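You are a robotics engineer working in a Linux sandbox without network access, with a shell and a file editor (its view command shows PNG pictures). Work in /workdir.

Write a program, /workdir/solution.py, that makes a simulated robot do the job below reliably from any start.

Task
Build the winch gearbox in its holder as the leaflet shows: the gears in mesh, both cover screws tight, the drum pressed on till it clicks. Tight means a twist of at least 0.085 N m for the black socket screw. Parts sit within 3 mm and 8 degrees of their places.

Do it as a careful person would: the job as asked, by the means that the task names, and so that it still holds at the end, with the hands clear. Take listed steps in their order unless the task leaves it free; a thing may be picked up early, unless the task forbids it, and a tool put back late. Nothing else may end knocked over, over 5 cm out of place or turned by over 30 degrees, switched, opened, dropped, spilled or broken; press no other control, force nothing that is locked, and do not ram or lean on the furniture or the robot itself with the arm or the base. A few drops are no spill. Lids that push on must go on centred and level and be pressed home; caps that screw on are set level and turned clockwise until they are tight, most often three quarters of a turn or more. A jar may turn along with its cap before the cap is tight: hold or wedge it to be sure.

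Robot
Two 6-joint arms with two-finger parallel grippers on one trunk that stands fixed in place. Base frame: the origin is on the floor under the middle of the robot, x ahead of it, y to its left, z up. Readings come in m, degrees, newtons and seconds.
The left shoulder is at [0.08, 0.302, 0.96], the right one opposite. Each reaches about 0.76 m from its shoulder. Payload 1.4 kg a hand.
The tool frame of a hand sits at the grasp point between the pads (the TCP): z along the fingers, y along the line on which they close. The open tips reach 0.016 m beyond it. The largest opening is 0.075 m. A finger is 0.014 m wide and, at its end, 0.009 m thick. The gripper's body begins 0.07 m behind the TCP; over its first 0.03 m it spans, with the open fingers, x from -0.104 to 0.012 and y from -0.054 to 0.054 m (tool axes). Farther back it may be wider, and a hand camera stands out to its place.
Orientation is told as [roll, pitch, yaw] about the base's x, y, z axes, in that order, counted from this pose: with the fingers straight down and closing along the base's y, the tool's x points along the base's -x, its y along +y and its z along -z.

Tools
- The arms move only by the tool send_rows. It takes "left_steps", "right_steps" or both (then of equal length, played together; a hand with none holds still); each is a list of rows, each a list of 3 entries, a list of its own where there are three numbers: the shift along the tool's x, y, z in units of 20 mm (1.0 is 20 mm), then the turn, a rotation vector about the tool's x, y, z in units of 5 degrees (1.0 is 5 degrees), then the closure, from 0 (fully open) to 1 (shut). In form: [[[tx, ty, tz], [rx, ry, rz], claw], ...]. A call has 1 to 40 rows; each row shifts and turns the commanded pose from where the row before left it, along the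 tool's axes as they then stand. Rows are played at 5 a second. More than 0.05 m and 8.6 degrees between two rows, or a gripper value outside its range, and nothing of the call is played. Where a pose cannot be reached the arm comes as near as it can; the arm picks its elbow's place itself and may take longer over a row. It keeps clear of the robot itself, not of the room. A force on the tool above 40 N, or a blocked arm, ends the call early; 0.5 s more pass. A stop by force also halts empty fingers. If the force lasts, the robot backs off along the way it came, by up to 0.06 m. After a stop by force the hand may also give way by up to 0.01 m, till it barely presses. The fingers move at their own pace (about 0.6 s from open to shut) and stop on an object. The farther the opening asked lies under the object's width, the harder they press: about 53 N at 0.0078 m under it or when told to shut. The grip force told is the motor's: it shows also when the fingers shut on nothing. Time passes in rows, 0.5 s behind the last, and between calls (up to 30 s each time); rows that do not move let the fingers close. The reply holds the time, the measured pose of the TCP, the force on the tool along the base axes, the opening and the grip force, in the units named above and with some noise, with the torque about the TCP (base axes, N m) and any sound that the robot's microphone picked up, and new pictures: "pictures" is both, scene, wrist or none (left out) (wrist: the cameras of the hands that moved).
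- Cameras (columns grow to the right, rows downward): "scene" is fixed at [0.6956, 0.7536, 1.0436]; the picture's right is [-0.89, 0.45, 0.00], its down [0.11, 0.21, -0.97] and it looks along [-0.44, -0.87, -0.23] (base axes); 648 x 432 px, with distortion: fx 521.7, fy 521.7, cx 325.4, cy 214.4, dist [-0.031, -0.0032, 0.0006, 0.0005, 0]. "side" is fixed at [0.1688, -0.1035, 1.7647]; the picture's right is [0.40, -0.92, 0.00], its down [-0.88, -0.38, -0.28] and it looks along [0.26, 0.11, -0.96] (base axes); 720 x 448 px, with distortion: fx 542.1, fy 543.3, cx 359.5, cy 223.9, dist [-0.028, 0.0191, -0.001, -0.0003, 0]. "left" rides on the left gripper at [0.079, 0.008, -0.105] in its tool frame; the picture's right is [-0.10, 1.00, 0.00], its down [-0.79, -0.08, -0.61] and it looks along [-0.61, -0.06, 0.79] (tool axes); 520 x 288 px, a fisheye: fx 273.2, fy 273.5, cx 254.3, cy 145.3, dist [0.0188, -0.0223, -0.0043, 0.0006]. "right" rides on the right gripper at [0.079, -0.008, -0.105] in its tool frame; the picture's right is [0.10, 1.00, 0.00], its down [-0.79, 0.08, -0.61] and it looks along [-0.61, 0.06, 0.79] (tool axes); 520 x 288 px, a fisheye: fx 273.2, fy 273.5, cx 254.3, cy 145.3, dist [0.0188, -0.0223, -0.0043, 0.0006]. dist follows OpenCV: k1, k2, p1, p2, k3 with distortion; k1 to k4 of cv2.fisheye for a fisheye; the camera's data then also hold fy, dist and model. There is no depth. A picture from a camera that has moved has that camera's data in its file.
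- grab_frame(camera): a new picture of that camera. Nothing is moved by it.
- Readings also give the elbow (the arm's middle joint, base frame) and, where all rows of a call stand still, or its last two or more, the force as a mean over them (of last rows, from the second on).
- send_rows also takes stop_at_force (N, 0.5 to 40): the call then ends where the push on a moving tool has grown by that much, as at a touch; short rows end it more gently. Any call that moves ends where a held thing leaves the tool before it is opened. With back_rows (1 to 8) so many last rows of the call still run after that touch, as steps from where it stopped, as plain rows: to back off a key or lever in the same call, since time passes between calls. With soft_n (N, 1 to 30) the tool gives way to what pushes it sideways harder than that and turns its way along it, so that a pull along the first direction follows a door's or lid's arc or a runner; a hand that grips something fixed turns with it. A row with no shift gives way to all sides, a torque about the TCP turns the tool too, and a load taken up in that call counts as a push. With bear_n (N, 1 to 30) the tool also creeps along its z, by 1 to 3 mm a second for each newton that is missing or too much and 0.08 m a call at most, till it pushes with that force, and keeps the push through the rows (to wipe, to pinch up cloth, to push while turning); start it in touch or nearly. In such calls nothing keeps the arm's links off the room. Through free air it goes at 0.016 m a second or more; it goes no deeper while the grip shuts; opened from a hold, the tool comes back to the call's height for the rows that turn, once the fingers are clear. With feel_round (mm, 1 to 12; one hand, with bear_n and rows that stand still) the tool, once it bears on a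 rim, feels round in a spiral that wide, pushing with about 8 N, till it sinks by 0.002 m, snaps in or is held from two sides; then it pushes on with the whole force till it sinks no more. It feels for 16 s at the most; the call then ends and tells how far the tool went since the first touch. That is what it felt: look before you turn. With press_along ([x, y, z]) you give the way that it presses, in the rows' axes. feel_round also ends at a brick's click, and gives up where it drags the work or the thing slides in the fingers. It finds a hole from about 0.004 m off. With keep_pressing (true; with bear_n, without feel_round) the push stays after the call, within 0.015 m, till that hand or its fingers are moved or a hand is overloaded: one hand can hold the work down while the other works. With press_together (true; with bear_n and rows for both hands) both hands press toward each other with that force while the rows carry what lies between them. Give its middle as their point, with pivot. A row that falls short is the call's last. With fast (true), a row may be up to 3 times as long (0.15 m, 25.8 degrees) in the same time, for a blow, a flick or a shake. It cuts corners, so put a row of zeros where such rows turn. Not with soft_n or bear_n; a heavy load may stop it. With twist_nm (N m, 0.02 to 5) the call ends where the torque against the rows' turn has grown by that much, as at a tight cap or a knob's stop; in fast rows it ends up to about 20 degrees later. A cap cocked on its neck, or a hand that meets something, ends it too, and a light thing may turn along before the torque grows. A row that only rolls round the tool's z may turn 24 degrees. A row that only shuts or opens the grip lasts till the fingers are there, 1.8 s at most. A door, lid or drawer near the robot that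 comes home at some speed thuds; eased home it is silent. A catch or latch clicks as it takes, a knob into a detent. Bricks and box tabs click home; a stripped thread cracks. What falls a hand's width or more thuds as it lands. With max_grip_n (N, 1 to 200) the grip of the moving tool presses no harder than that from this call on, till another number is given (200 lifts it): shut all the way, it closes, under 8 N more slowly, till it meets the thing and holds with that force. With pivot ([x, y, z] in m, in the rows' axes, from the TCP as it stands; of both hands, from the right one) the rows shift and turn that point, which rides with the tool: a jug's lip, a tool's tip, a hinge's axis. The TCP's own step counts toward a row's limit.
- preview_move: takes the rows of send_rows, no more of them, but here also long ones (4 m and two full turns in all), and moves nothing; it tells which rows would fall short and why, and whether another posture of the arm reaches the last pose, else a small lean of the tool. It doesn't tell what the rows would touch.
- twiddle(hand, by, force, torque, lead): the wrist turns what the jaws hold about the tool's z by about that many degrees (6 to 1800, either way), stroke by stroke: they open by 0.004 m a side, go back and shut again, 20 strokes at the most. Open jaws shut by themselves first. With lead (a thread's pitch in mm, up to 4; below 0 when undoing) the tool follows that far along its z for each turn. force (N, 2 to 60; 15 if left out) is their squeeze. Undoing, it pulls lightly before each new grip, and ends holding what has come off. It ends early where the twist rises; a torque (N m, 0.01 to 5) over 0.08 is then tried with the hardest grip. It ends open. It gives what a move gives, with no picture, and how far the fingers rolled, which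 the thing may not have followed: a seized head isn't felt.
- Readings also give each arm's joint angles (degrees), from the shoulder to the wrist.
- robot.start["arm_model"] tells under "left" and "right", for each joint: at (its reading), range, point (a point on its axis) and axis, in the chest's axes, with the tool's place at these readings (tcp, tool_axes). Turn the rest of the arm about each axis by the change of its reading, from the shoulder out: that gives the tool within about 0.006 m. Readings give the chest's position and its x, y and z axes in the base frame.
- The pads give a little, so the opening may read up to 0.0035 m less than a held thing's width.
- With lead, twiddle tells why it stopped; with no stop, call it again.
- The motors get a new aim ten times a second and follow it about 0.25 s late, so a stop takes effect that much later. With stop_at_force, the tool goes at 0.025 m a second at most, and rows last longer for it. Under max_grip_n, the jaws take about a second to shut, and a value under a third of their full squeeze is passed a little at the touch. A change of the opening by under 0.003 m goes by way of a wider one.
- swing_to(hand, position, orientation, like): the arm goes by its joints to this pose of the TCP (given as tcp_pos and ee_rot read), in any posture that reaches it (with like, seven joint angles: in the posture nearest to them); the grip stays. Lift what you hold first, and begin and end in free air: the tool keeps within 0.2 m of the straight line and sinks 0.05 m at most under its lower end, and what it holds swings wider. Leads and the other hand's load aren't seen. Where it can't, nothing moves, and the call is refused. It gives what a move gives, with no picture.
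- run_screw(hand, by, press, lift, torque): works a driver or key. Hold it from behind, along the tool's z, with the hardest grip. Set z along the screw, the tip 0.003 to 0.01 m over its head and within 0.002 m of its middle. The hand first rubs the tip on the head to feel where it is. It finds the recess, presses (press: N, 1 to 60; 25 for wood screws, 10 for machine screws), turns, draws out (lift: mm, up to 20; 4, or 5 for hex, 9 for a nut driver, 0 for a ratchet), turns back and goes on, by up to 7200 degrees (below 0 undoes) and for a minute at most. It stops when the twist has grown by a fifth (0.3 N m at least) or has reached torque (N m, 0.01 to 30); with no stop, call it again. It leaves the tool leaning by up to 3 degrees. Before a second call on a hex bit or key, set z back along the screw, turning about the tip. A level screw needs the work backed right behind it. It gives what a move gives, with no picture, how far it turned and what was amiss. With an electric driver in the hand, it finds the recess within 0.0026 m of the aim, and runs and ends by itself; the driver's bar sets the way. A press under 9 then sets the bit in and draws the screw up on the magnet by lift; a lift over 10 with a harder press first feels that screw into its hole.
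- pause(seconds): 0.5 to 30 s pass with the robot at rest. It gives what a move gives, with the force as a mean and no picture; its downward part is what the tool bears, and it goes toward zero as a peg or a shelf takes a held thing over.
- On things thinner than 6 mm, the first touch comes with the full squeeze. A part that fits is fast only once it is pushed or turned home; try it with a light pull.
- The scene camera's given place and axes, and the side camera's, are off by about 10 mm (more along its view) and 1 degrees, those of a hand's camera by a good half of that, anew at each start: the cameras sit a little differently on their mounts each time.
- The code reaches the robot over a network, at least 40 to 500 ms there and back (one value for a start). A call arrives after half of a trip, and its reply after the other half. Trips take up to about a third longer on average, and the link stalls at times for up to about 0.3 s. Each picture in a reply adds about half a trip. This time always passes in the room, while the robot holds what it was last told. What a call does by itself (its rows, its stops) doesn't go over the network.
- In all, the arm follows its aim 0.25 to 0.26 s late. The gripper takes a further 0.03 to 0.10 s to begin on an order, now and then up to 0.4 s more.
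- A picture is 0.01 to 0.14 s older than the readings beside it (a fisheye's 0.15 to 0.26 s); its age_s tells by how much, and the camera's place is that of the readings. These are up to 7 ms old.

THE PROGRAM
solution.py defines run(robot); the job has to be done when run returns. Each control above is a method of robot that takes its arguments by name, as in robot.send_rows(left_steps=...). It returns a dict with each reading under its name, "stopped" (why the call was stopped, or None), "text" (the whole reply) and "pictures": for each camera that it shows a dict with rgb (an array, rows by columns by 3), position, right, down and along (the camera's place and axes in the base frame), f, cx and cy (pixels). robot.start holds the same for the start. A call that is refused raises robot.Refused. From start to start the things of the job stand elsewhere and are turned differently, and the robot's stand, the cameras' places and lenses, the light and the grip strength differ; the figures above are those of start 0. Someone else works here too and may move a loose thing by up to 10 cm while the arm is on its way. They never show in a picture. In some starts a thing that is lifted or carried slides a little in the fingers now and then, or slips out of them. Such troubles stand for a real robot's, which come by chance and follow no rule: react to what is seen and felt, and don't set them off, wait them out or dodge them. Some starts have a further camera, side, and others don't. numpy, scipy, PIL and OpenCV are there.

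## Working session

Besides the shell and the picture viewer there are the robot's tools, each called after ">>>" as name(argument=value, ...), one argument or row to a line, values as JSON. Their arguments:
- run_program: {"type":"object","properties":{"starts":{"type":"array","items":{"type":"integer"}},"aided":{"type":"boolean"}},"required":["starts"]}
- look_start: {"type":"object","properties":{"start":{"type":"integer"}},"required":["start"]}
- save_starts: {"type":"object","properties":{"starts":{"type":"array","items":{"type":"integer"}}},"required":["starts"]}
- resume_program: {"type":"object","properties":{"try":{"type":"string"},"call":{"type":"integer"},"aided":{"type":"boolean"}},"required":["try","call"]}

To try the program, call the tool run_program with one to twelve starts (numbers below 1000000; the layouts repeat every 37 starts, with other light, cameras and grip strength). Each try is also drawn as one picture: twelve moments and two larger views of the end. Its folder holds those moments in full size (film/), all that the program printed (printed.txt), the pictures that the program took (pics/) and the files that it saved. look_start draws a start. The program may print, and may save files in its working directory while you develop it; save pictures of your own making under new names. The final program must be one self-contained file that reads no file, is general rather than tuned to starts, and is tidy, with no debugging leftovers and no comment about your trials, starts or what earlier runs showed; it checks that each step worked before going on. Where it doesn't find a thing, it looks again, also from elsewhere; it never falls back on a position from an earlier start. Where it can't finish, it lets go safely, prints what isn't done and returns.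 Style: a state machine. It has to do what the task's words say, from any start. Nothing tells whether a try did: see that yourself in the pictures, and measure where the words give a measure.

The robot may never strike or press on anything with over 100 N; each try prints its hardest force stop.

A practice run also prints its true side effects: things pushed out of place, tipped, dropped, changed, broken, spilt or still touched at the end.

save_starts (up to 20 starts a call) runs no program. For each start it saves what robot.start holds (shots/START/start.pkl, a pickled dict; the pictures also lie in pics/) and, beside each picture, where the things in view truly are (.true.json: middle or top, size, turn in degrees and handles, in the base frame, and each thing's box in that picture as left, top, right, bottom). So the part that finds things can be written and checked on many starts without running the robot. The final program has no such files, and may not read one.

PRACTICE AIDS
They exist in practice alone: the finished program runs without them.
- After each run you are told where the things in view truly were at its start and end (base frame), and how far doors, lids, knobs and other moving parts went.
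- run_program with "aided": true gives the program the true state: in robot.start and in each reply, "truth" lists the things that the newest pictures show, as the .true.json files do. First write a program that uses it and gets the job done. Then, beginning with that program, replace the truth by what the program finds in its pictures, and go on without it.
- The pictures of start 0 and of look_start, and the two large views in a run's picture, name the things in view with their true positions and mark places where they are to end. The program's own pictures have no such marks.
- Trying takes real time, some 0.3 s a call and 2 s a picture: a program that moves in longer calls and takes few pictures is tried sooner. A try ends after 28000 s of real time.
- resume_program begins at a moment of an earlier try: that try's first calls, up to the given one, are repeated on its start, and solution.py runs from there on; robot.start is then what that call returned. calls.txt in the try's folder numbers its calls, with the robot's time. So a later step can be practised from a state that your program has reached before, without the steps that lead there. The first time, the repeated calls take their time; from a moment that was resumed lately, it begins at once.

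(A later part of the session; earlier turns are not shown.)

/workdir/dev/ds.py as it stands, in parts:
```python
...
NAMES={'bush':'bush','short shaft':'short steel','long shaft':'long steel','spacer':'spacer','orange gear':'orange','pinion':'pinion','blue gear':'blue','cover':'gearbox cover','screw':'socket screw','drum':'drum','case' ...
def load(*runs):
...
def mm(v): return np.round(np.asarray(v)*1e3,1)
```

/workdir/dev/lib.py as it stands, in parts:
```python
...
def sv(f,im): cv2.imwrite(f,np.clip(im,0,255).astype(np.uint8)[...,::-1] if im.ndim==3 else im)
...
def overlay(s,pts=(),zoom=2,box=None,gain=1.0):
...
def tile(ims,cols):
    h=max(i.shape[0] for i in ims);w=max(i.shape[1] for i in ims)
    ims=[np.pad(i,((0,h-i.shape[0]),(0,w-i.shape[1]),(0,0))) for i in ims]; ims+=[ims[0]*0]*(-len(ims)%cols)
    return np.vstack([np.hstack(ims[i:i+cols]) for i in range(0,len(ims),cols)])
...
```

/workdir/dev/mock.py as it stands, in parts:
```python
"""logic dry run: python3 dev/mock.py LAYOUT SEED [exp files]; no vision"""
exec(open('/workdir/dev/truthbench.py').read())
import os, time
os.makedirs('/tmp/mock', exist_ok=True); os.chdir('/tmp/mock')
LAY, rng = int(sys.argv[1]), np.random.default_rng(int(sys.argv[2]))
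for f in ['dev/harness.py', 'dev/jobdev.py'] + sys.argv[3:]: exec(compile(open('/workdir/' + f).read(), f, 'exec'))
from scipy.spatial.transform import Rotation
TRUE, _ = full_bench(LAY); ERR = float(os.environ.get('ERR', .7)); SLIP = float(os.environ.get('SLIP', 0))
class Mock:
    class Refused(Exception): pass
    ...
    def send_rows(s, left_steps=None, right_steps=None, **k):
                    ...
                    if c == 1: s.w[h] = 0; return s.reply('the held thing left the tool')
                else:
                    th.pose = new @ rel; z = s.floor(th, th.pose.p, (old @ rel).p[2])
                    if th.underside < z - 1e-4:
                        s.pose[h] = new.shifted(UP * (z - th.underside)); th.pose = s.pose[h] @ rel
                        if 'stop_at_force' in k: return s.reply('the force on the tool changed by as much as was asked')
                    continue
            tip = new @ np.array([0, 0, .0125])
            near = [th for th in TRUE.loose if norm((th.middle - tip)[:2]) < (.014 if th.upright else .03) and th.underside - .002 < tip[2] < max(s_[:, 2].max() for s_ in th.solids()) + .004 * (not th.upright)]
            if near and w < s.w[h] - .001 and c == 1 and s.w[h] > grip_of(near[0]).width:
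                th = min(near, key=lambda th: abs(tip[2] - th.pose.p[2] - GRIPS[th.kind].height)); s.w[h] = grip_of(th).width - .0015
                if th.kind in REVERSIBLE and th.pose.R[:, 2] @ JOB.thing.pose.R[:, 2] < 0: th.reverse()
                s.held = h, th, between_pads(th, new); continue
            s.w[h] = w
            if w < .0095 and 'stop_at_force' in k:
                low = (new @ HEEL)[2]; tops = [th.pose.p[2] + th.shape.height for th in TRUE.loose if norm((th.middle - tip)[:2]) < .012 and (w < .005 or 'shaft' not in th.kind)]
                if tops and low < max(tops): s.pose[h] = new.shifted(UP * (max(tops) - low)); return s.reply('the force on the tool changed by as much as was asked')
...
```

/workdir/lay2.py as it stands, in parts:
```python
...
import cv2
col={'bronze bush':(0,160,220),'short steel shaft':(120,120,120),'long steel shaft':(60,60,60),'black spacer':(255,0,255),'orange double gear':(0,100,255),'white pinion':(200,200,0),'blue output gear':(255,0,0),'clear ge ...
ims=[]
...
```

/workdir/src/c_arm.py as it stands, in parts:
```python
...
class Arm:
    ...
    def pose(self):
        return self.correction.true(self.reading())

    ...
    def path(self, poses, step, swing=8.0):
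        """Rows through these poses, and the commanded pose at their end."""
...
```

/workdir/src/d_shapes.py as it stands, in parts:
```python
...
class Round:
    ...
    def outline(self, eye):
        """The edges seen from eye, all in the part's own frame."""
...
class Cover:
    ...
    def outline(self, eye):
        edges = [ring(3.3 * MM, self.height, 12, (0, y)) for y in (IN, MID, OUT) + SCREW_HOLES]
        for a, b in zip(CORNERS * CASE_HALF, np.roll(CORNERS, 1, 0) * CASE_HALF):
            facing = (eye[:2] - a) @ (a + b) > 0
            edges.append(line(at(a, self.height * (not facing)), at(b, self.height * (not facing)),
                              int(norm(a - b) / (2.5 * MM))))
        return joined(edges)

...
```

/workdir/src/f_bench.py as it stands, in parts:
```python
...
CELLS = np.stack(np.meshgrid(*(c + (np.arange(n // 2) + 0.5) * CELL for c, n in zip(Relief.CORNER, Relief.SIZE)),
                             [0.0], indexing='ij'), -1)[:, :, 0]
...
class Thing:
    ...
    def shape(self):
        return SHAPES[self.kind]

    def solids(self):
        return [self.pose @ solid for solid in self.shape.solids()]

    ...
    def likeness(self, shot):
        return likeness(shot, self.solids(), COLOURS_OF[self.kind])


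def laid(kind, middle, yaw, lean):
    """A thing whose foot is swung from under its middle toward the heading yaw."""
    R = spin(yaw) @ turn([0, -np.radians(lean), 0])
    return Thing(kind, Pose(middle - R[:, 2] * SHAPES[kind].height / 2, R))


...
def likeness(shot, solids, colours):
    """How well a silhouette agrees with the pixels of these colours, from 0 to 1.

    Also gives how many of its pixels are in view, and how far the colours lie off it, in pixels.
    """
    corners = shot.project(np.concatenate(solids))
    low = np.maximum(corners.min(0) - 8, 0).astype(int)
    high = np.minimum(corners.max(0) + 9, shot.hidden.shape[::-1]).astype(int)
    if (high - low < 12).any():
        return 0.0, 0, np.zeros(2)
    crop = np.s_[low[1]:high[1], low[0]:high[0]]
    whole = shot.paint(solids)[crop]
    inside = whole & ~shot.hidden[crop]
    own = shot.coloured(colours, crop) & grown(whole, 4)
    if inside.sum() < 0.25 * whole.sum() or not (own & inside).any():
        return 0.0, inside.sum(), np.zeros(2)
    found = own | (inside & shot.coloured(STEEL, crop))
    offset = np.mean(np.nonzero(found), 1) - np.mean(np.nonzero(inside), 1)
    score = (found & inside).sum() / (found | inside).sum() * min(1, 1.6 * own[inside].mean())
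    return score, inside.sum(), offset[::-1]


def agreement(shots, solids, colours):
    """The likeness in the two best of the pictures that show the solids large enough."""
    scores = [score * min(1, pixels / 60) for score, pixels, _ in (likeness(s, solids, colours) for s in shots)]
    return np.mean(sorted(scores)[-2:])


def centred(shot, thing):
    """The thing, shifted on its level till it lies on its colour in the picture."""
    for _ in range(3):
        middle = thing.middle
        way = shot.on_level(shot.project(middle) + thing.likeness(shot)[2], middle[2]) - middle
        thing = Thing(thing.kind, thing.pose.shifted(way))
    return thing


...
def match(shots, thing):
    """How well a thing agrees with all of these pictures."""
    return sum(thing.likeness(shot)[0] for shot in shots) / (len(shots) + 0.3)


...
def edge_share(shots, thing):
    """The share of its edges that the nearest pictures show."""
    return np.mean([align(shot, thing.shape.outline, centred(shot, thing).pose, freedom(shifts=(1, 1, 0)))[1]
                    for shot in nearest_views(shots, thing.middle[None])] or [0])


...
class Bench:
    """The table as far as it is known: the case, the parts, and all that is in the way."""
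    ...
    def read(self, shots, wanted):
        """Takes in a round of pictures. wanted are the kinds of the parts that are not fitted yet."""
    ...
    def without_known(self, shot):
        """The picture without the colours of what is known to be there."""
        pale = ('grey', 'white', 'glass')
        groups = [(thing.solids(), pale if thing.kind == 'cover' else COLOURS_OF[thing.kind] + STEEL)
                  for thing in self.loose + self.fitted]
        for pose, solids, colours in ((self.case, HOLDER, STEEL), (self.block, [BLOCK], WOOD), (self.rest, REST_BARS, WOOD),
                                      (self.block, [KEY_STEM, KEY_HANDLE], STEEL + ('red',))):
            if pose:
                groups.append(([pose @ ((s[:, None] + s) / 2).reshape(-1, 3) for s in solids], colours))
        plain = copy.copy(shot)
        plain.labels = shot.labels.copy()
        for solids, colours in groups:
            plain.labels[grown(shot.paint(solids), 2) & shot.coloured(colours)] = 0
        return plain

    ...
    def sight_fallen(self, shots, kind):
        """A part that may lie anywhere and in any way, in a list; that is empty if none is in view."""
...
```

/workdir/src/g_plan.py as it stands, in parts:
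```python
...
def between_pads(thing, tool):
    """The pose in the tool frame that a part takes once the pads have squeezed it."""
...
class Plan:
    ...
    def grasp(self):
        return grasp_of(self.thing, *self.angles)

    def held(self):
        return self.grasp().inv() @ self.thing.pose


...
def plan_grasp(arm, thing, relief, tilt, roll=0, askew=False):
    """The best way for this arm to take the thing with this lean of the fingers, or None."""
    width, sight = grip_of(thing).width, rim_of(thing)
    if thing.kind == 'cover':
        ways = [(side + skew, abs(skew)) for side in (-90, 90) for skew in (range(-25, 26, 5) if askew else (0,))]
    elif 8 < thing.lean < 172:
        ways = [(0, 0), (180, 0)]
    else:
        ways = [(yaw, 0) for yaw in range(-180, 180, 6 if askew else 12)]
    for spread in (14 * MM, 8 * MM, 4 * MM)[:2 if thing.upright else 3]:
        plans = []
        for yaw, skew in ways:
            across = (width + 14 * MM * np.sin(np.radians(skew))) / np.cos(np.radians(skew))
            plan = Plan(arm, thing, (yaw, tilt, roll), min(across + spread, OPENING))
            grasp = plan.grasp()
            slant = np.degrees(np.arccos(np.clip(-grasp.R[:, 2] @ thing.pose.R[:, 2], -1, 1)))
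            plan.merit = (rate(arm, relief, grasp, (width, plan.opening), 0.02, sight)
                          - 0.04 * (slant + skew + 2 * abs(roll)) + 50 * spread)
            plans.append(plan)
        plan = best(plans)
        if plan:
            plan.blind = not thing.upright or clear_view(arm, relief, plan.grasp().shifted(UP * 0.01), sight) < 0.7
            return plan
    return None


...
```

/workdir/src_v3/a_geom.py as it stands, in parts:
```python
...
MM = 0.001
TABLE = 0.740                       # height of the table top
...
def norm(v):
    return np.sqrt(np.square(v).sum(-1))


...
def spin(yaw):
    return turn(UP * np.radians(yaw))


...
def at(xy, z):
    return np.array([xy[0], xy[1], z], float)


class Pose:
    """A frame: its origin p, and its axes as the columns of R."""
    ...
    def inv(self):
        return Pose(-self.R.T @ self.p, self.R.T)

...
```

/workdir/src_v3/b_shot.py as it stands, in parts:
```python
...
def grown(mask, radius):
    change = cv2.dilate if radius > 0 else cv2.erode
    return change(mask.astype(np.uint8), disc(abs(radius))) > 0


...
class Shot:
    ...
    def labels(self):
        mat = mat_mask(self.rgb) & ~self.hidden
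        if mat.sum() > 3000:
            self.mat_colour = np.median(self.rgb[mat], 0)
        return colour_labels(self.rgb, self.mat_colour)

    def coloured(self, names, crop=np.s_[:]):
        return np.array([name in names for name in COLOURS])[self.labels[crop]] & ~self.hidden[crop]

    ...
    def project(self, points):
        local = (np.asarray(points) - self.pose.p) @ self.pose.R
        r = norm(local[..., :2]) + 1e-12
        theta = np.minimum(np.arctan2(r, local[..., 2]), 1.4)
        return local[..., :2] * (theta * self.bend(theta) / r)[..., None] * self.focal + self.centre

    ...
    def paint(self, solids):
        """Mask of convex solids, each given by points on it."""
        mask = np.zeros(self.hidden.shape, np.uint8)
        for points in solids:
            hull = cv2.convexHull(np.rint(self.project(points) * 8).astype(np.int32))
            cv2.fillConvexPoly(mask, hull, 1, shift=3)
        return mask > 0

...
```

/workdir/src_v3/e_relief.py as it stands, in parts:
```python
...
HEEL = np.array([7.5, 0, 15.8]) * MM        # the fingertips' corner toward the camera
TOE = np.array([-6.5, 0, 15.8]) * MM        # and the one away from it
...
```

```bash
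cd /workdir && python3 - <<'E'
f='dev/mock.py'; s=open(f).read()
s=s.replace("th.underside - .002 < tip[2] < max(s_[:, 2].max() for s_ in th.solids()) + .004 * (not th.upright)]","th.underside - .002 < min((new @ HEEL)[2], (new @ TOE)[2]) < max(s_[:, 2].max() for s_ in th.solids())]")
open(f,'w').write(s)
E
for a in "1 0" "7 1" "13 2" "23 3"; do echo "--- $a"; SLIP=.012 python3 dev/mock.py $a ex/none.py | tail -1;  grep -E "TROUBLE|Traceback|Error|ASIDE|SLIP|tilt -[2-5]" /tmp/mock/log.txt | sed -E 's/ +/ /g' | cut -c1-150 | head -24; done
```

```text
--- 1 0
sim 906 calls 294 real 13 left 0
 5 13.5 #### SLIP bush [372.6 141. 746.8] 63 0
 6 15.0 !! TROUBLE the part has slipped out of the fingers
 93 296.3 #### SLIP orange gear [277.9 47.4 749. ] 70 0
 94 298.8 !! TROUBLE the part has slipped out of the fingers
--- 7 1
sim 924 calls 301 real 14 left 0
 27 73.5 #### SLIP bush [498.8 -13.2 747.6] 101 71
 28 74.8 !! TROUBLE the part has slipped out of the fingers
 35 110.3 plan bush [498.1 -7.2 745.4] right (180, -14, 0) 31.00 goal [497. 59. 741.8] -15 ASIDE 2.01 BLIND tilt 44
 39 126.7 #### SLIP bush [539. -31. 746.8] -132 0
 40 134.8 !! TROUBLE the part has slipped out of the fingers
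 133 429.4 #### SLIP blue gear [ 378.6 -128.2 744.5] 17 0
 134 433.5 !! TROUBLE the part has slipped out of the fingers
--- 13 2
sim 1026 calls 334 real 19 left 0
 45 130.7 #### SLIP short shaft [435.4 195.4 743. ] -33 90
 46 133.0 !! TROUBLE the part has slipped out of the fingers
 66 198.0 plan short shaft [452.9 184.1 743. ] left (0, 47, 0) 20.00 goal [473. -21. 743.] 0 ASIDE 3.77 BLIND tilt 44
 76 236.8 plan short shaft [473. -20.8 743. ] right (0, 47, 0) 20.00 goal [330. 8. 747.5] -36 step 8.01 BLIND tilt -43
 91 282.7 #### SLIP long shaft [426.8 56.4 743. ] 55 90
 92 287.0 !! TROUBLE the part has slipped out of the fingers
 98 314.2 plan long shaft [443.8 80.7 743. ] left (180, -7, 0) 20.00 goal [473. -21. 744.] -135 ASIDE 1.86 BLIND tilt -8
 108 356.8 plan long shaft [472.3 -21.9 743. ] right (0, 47, 0) 20.00 goal [330. -22. 747.5] -36 step 5.64 BLIND tilt -43
 157 496.7 plan blue gear [576. -29. 740.] right (24, 30, 0) 62.00 goal [417. 147. 740.] 54 ASIDE 4.30 tilt 30
 162 513.4 #### SLIP blue gear [546. -21.9 744.5] 73 0
 163 516.7 !! TROUBLE the part has slipped out of the fingers
--- 23 3
sim 380 calls 108 real 23 left 10
 5 11.1 #### SLIP bush [447.7 97.9 747.6] -39 71
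 6 14.8 !! TROUBLE the part has slipped out of the fingers
 44 132.8 plan bush [453.1 93.9 745.4] left (0, 47, 0) 31.00 goal [489. 131. 740.] -105 ASIDE 4.53 BLIND tilt -24
 75 230.7 #### SLIP short shaft [596.2 299.7 743. ] 85 90
 76 232.2 !! TROUBLE the part has slipped out of the fingers
 93 300.1 !! TROUBLE no way was found to take the short shaft
 95 309.5 !! TROUBLE no way was found to take the short shaft
 97 320.5 !! TROUBLE no way was found to take the short shaft
 99 331.5 !! TROUBLE no way was found to take the short shaft
 101 342.5 !! TROUBLE no way was found to take the short shaft
 103 353.5 !! TROUBLE no way was found to take the short shaft
 105 364.5 !! TROUBLE no way was found to take the short shaft
 107 375.5 !! TROUBLE no way was found to take the short shaft
```

```bash
cd /workdir && python3 - <<'E'
def sub(f, a, b, n=1):
    s=open(f).read(); assert s.count(a)>=1, (f,a); assert n!=1 or s.count(a)==1, (f,a,s.count(a)); open(f,'w').write(s.replace(a,b))
f='src/g_plan.py'
sub(f,"""        ways = [(0, 0), (180, 0)]
""","""        ways = [(end + skew, abs(skew)) for end in (0, 180) for skew in (range(-45, 46, 15) if askew else (0,))]
""")
sub(f,"        return self.grasp().inv() @ self.thing.pose\n","        return between_pads(self.thing, self.grasp())\n")
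E
cat > dev/t_fall.py <<'E'
import sys,time; sys.path.insert(0,'/workdir/dev')
from ds import *
def bench_for(S,kind):
    s=S[0]; B=Bench(); B.case=s.case; T={}
    B.bare=(CELLS[...,0]>.17)&(CELLS[...,0]<.62)&(abs(CELLS[...,1])<.4)
    for v in S:
        for t in v.truth or []: T[(t['name'],tuple(np.round(t['centre'],2)))]=t
    tg=None
    for t in T.values():
        c=np.array(t['centre'])-s.shift; k=[k for k,n in NAMES.items() if n in t['name'] and k!='case' and 'holder' not in t['name']]
        if 'parts block' in t['name']: B.block=Pose(at(c,TABLE),spin(t['yaw']+90))
        if k:
            th=laid(k[0],c,t['yaw']+90*(k[0]=='cover'),0); th.t=t; B.loose.append(th)
    if B.block is not None:
        key=[t for t in T.values() if 'key' in t['name']]
        if key and (B.block.inv()@(np.array(key[0]['centre'])-s.shift))[1]>0: B.block=Pose(B.block.p,spin(180)@B.block.R)
    c=[t for t in B.loose if t.kind==kind]
    tg=min(c,key=lambda t:norm(t.middle-s.thing.p)-(t.t['tilt']>30)*.1) if c else None
    B.loose=[t for t in B.loose if t is not tg and t.t['tilt']<30]
    return B,tg
ims=[]
for run in sys.argv[1:]:
    S=[s for s in load(run) if 'search' in s.who]
    for i in range(0,len(S),3):
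        V=S[i:i+3]; kind=V[0].kind
        if kind=='cover': continue
        B,tg=bench_for(V,kind); t0=time.time(); f=B.sight_fallen(V,kind)
        print(run,V[0].n,kind,'true',tg and (mm(tg.middle),tg.t['tilt']),'found',f and (mm(f[0].middle),round(f[0].pose.yaw),round(f[0].lean),round(match([B.without_known(v) for v in V],f[0]),2),round(edge_share(V,f[0]),2)),f'{time.time()-t0:.1f}s')
        if f:
            for v in V:
                c=v.project(f[0].middle); ims.append(overlay(v,[(f[0].pose@f[0].shape.outline(f[0].pose.inv()@v.pose.p)[0],(255,255,0))],3,(c[0]-40,c[1]-40,c[0]+40,c[1]+40)))
sv('/workdir/v/a.png',tile(ims,6))
E
python3 dev/t_fall.py 031_start2 032_start1 030_start2 028_start2 028_start29 027_start2
```

```text
031_start2 136 short shaft true (array([367.2, -58.2, 743. ]), 90) found (array([367.2, -57.7, 743. ]), 112, 90, np.float64(0.79), np.float64(0.26)) 0.7s
031_start2 176 long shaft true (array([364.2, -95.2, 752. ]), 110) found (array([370.8, -96.9, 749.3]), -24, 52, np.float64(0.57), np.float64(0.43)) 1.2s
032_start1 349 screw true (array([579.1,  88.3, 748. ]), 0) found (array([578.4,  89.1, 748. ]), 0, 0, np.float64(0.2), np.float64(0.57)) 0.6s
030_start2 55 bush true (array([212. , 110.8, 747. ]), 0) found (array([211.5, 110.9, 746.8]), 0, 0, np.float64(0.72), np.float64(0.73)) 0.8s
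030_start2 63 bush true (array([212. , 110.8, 747. ]), 0) found (array([211.2, 111.3, 746.8]), 0, 0, np.float64(0.7), np.float64(0.7)) 1.5s
028_start2 253 spacer true (array([335.4, -79.8, 766. ]), 92) found (array([335.9, -77.3, 755. ]), 126, 98, np.float64(0.31), np.float64(0.65)) 1.2s
028_start2 263 orange gear true (array([ 332.4, -284.8,  749. ]), 0) found (array([ 334.5, -282.7,  749. ]), 0, 0, np.float64(0.74), np.float64(0.39)) 0.5s
028_start2 376 pinion true (array([295.4, -15.8, 766. ]), 4) found [] 2.2s
028_start2 425 blue gear true (array([317.4, -92.8, 774. ]), 17) found [] 0.2s
028_start2 435 pinion true (array([295.4, -15.8, 766. ]), 4) found [] 0.6s
028_start2 444 pinion true (array([295.4, -15.8, 766. ]), 4) found [] 0.6s
028_start29 301 spacer true (array([263.2, 269.3, 744. ]), 0) found (array([264.6, 269.1, 745.5]), 165, 90, np.float64(0.14), np.float64(0.7)) 0.8s
027_start2 118 bush true (array([319. , -23.1, 755. ]), 0) found [] 0.2s
```

View /workdir/v/a.png

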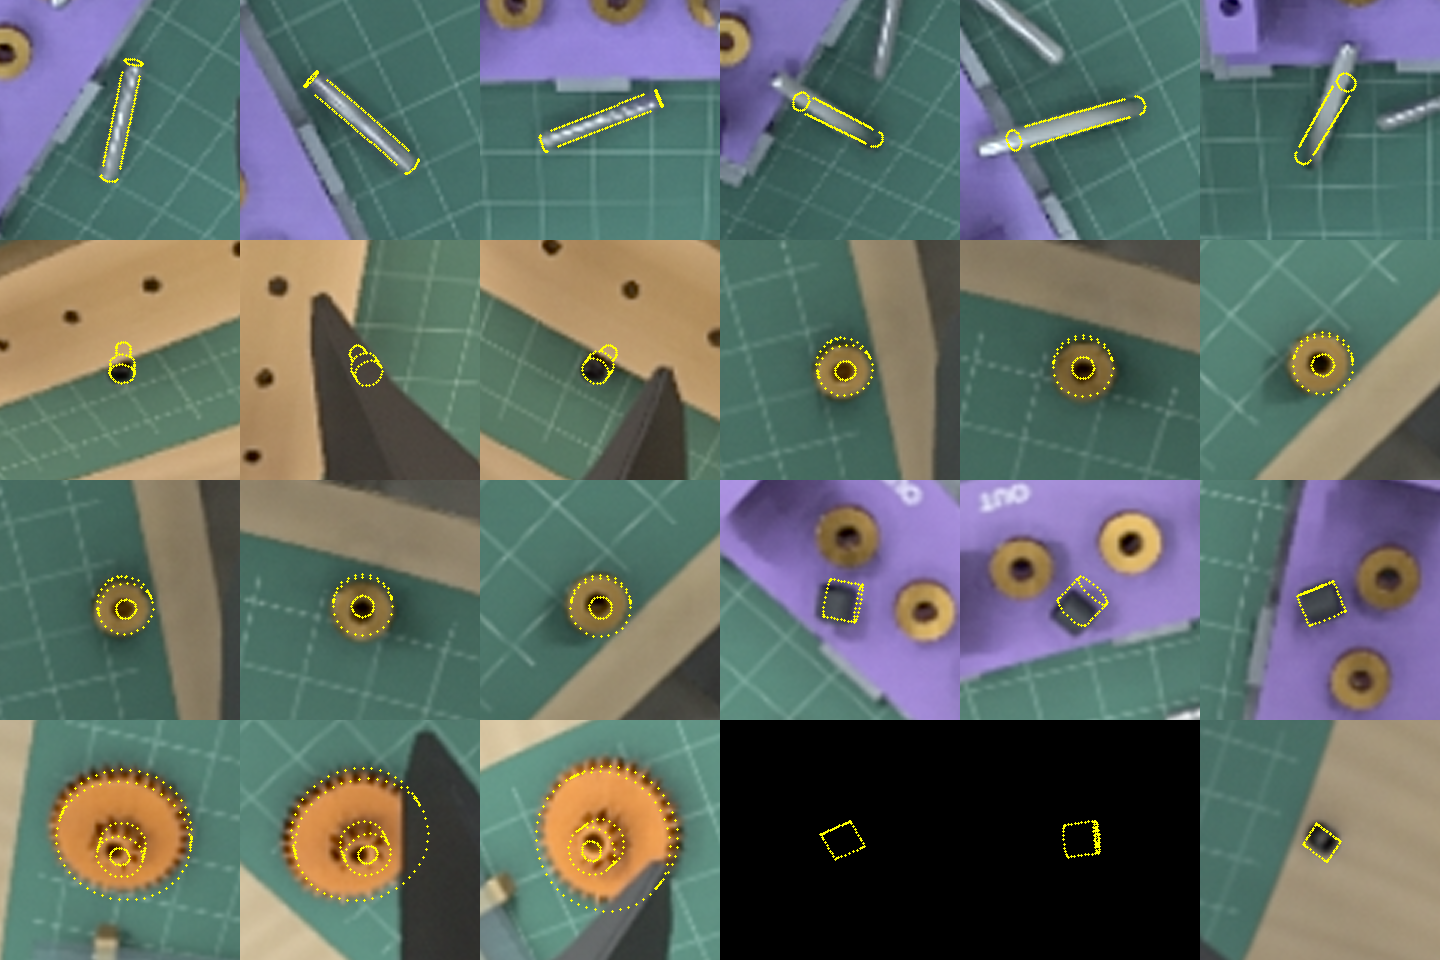

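```bash
cd /workdir && cat > /tmp/v1.py <<'E'
import sys; sys.path.insert(0,'/workdir/dev')
from ds import *
PAL=np.array([(0,120,100),(200,170,120),(230,190,120),(150,220,255),(255,255,255),(140,140,140),(0,0,0),(180,130,0),(255,120,0),(255,0,0),(0,0,255),(170,0,200)],np.uint8)
ims=[]
for run,ns,p in (('031_start2',(176,178,180),(364.2, -95.2, 752.)),('028_start2',(253,255,257),(335.4, -79.8, 766.)),('028_start2',(376,378,380),(295.4, -15.8, 766.)),('028_start2',(425,427,429),(317.4, -92.8, 774.))):
  for s in load(run):
    if s.n in ns:
        l=PAL[s.labels]; l[s.hidden]=(60,0,60); c=s.project(np.array(p)*MM).astype(int)
        ims+=[overlay(s,[],2.5,(c[0]-50,c[1]-50,c[0]+50,c[1]+50)),cv2.warpAffine(l,np.array([[2.5,0,-(c[0]-50)*2.5],[0,2.5,-(c[1]-50)*2.5]]),(250,250),flags=0)]
sv('/workdir/v/a.png',tile(ims,6))
E
python3 /tmp/v1.py
```

```text
(no output)
```

View /workdir/v/a.png

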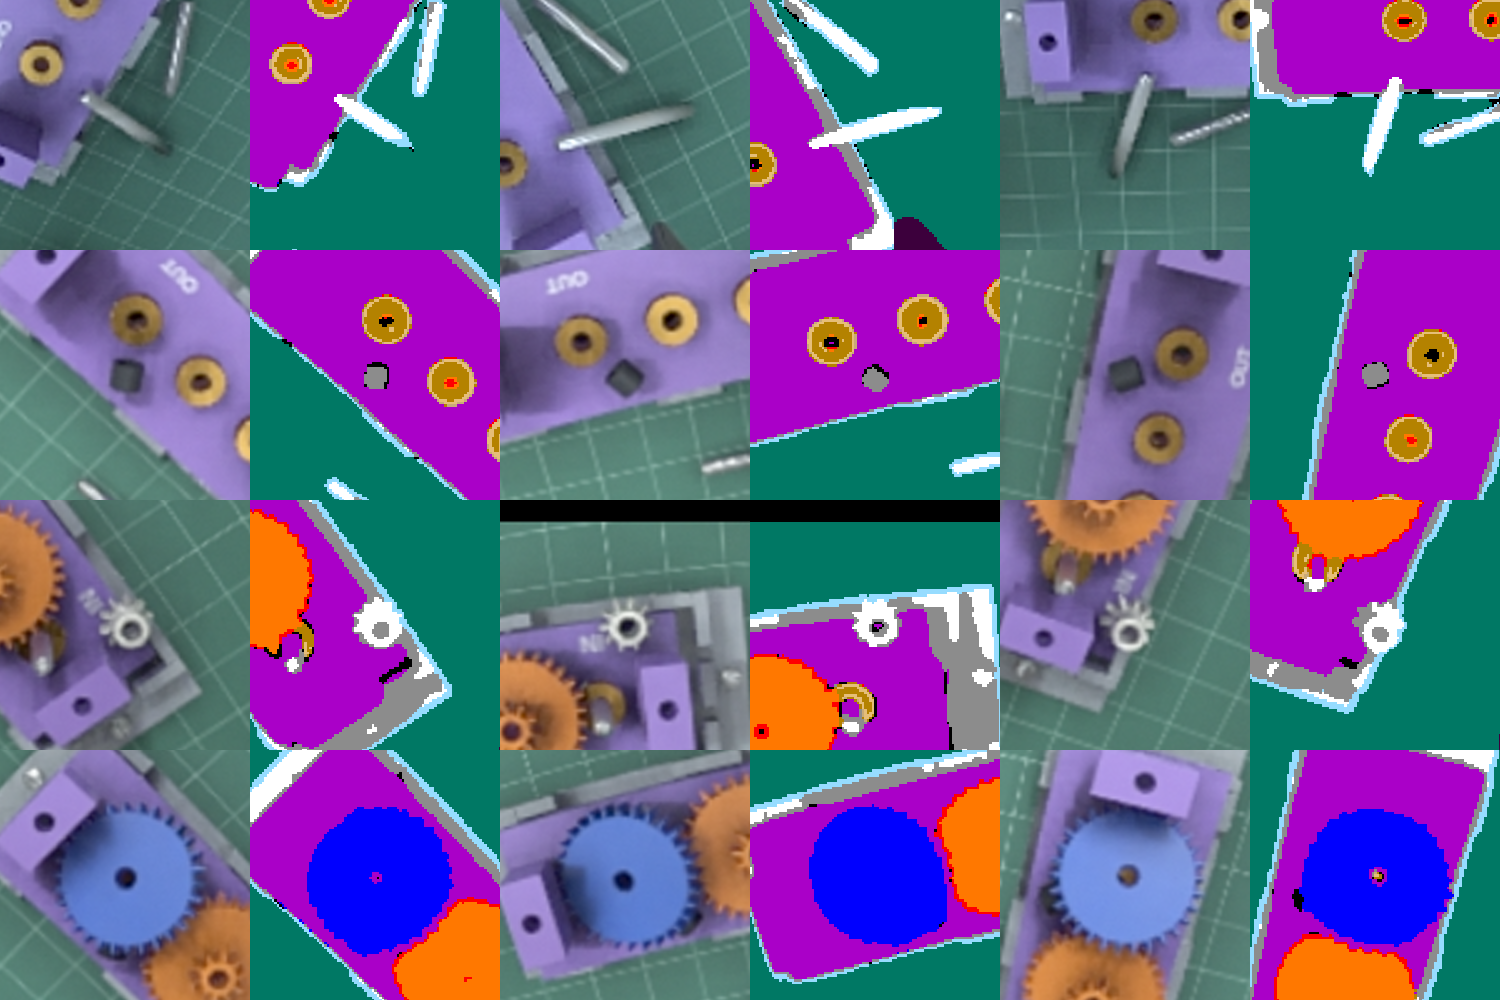

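```bash
cd /workdir && python3 - <<'E'
def sub(f, a, b, n=1):
    s=open(f).read(); assert s.count(a)>=1, (f,a); assert n!=1 or s.count(a)==1, (f,a,s.count(a)); open(f,'w').write(s.replace(a,b))
f='src/f_bench.py'
sub(f,"""        plain.labels = shot.labels.copy()
        for solids, colours in groups:
            plain.labels[grown(shot.paint(solids), 2) & shot.coloured(colours)] = 0
""","""        plain.labels = shot.labels
        for solids, colours in groups:
            plain.hidden = plain.hidden | grown(shot.paint(solids), 2) & shot.coloured(colours)
""")
sub(f,'''"""The picture without the colours of what is known to be there."""''','''"""The picture with the colours of what is known to be there hidden."""''')
sub(f,"""    if (high - low < 12).any():
        return 0.0, 0, np.zeros(2)""","""    if (high - low < 12).any():
        return 0.0, 0, 0, np.zeros(2)""")
sub(f,"        return 0.0, inside.sum(), np.zeros(2)","        return 0.0, 0, 0, np.zeros(2)")
sub(f,"    return score, inside.sum(), offset[::-1]","    return score, inside.sum(), inside.sum() / whole.sum(), offset[::-1]")
sub(f,"    Also gives how many of its pixels are in view, and how far the colours lie off it, in pixels.","    Also gives how many of its pixels are in view, their share, and how far the colours lie off it.")
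sub(f,"for score, pixels, _ in (likeness","for score, pixels, *_ in (likeness")
sub(f,"thing.likeness(shot)[2]","thing.likeness(shot)[3]")
sub(f,"""    return sum(thing.likeness(shot)[0] for shot in shots) / (len(shots) + 0.3)""","""    scores = [score * np.sqrt(share) for score, _, share, _ in (thing.likeness(shot) for shot in shots)]
    return sum(scores) / (len(shots) + 0.3) - max(0, TABLE - thing.underside) / 0.02""")
f='dev/t_fall.py'
sub(f,"        for t in v.truth or []: T[(t['name'],tuple(np.round(t['centre'],2)))]=t","        for t in v.truth or []:\n            if not any(o['name']==t['name'] and norm(np.array(o['centre'])-t['centre'])<.005 for o in T.values()): T[len(T)]=t")
sub(f,"B.loose=[t for t in B.loose if t is not tg and t.t['tilt']<30]","B.loose=[t for t in B.loose if t is not tg and t.t['tilt']<30 and (t.kind!=kind or kind in ('bush','screw','short shaft'))]")
sub(f,"ims=[]","""ims=[]
import os
if os.environ.get('V'):
    _es=edge_share
    def es(views,t):
        e=_es(views,t); print('    ',mm(t.middle),round(t.pose.yaw),round(t.lean),len(views),round(match(views,t),2),round(e,2)); return e
    import lib; lib.edge_share=es""")
E
V=1 python3 dev/t_fall.py 028_start2 031_start2 | sed -E 's/array|np.float64//g; s/ +/ /g' | head -90
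```

```text
 [337.3 -76.7 744.5] 0 0 3 0.31 0.23
 [337.1 -76. 745.5] 7 90 3 0.32 0.35
 [336.9 -78.8 760.5] 0 0 3 0.3 0.37
 [335.1 -79. 761.5] 134 90 3 0.33 0.51
 [335.9 -78.8 757.9] 165 90 3 0.34 0.27
 [243.9 -48.3 744.5] 0 0 2 0.12 0.31
 [244.4 -48. 745.5] 28 90 2 0.16 0.27
 [382.9 -41.5 744.5] 0 0 2 0.12 0.23
 [382.7 -41.8 745.5] 137 90 2 0.17 0.33
028_start2 253 spacer true (([335.4, -79.8, 766. ]), 92) found (([335.1, -79. , 761.5]), 134, 90, (0.33), (0.54)) 1.5s
 [ 333.8 -283.5 749. ] 0 0 3 0.7 0.35
028_start2 263 orange gear true (([ 332.4, -284.8, 749. ]), 0) found (([ 333.8, -283.5, 749. ]), 0, 0, (0.7), (0.35)) 0.7s
 [173.7 138.9 749. ] 0 0 2 0.52 0.14
 [175.8 141.2 749. ] -104 90 2 0.56 0.19
 [176.2 138.3 749. ] 180 180 2 0.53 0.14
 [384.1 -47.5 749. ] 0 0 3 0.13 0.39
 [384.1 -44.5 749. ] -58 90 3 0.18 0.29
 [381.9 -48.2 749. ] 180 180 3 0.12 0.39
 [ 199. -269.6 749. ] 0 0 1 0.24 0.18
 [ 194.2 -265. 749. ] 0 90 1 0.32 0.2
 [ 197.9 -262.7 749. ] 180 180 1 0.27 0.18
 [384.6 -46.9 749. ] 0 0 3 0.13 0.37
 [384.3 -47.9 749. ] 60 90 3 0.17 0.25
 [382. -47.1 749. ] 180 180 3 0.12 0.35
 [233.4 -82.8 749. ] 0 0 1 0.11 0.29
 [233.6 -83.2 749. ] 105 90 1 0.15 0.3
 [238. -83. 749.] 180 180 1 0.1 0.26
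028_start2 376 pinion true (([295.4, -15.8, 766. ]), 4) found (([175.8, 141.2, 749. ]), -104, 90, (0.39), (0.19)) 2.7s
028_start2 425 blue gear true (([317.4, -92.8, 774. ]), 17) found [] 0.3s
 [384.2 -46.4 749. ] 0 0 2 0.1 0.28
 [383.4 -49.5 749. ] 105 90 2 0.1 0.32
 [382.9 -50.6 749. ] 180 180 2 0.1 0.3
028_start2 435 pinion true (([295.4, -15.8, 766. ]), 4) found [] 0.5s
 [ 274.7 -319.7 749. ] 0 0 1 0.14 0.24
 [ 275.6 -320.6 749. ] -19 90 1 0.19 0.13
 [ 279.1 -313.7 749. ] 180 180 1 0.13 0.21
 [ 254. -318. 749.] 0 0 1 0.03 0.2
 [ 251.1 -318.3 749. ] -27 90 1 0.05 0.16
 [ 252.9 -315.1 749. ] 180 180 1 0.03 0.26
028_start2 444 pinion true (([295.4, -15.8, 766. ]), 4) found [] 0.5s
 [367.1 -57.7 743. ] 111 90 3 0.8 0.4
031_start2 136 short shaft true (([367.2, -58.2, 743. ]), 90) found (([367.1, -57.7, 743. ]), 111, 90, (0.8), (0.24)) 0.5s
 [372.7 -73.3 743. ] 108 90 3 0.48 0.4
 [367.8 -95.5 752.3] -17 72 3 0.54 0.66
 [364.5 -50.9 743. ] 111 90 3 0.61 0.35
 [367.7 -59.4 743.4] 112 90 3 0.6 0.32
 [ 172.6 -274.7 743. ] 0 90 1 0.3 0.16
031_start2 176 long shaft true (([364.2, -95.2, 752. ]), 110) found (([367.8, -95.5, 752.3]), -17, 72, (0.54), (0.58)) 0.8s
```

```bash
cd /workdir; ls; wc -l src/*.py
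```

```text
__pycache__
base.py
cal1.pkl
cal2.pkl
cal3.pkl
dev
ex
exp.py
fing.pkl
fing.py
fr.py
g1.pkl
g1.py
g2.py
grid0.py
grid1.py
k1.py
kin0.py
last.sh
lay.py
lay2.py
lg.sh
mk.sh
mont.py
pics
runs
shots
solution.py
src
src_v0
src_v1
src_v2
src_v3
start0
t1.py
t2.py
t3.py
t4.py
t5.py
t6.py
v
vis0.py
   118 src/a_geom.py
   285 src/b_shot.py
   269 src/c_arm.py
   214 src/d_shapes.py
    86 src/e_relief.py
   442 src/f_bench.py
   363 src/g_plan.py
   544 src/h_job.py
  2321 total
```

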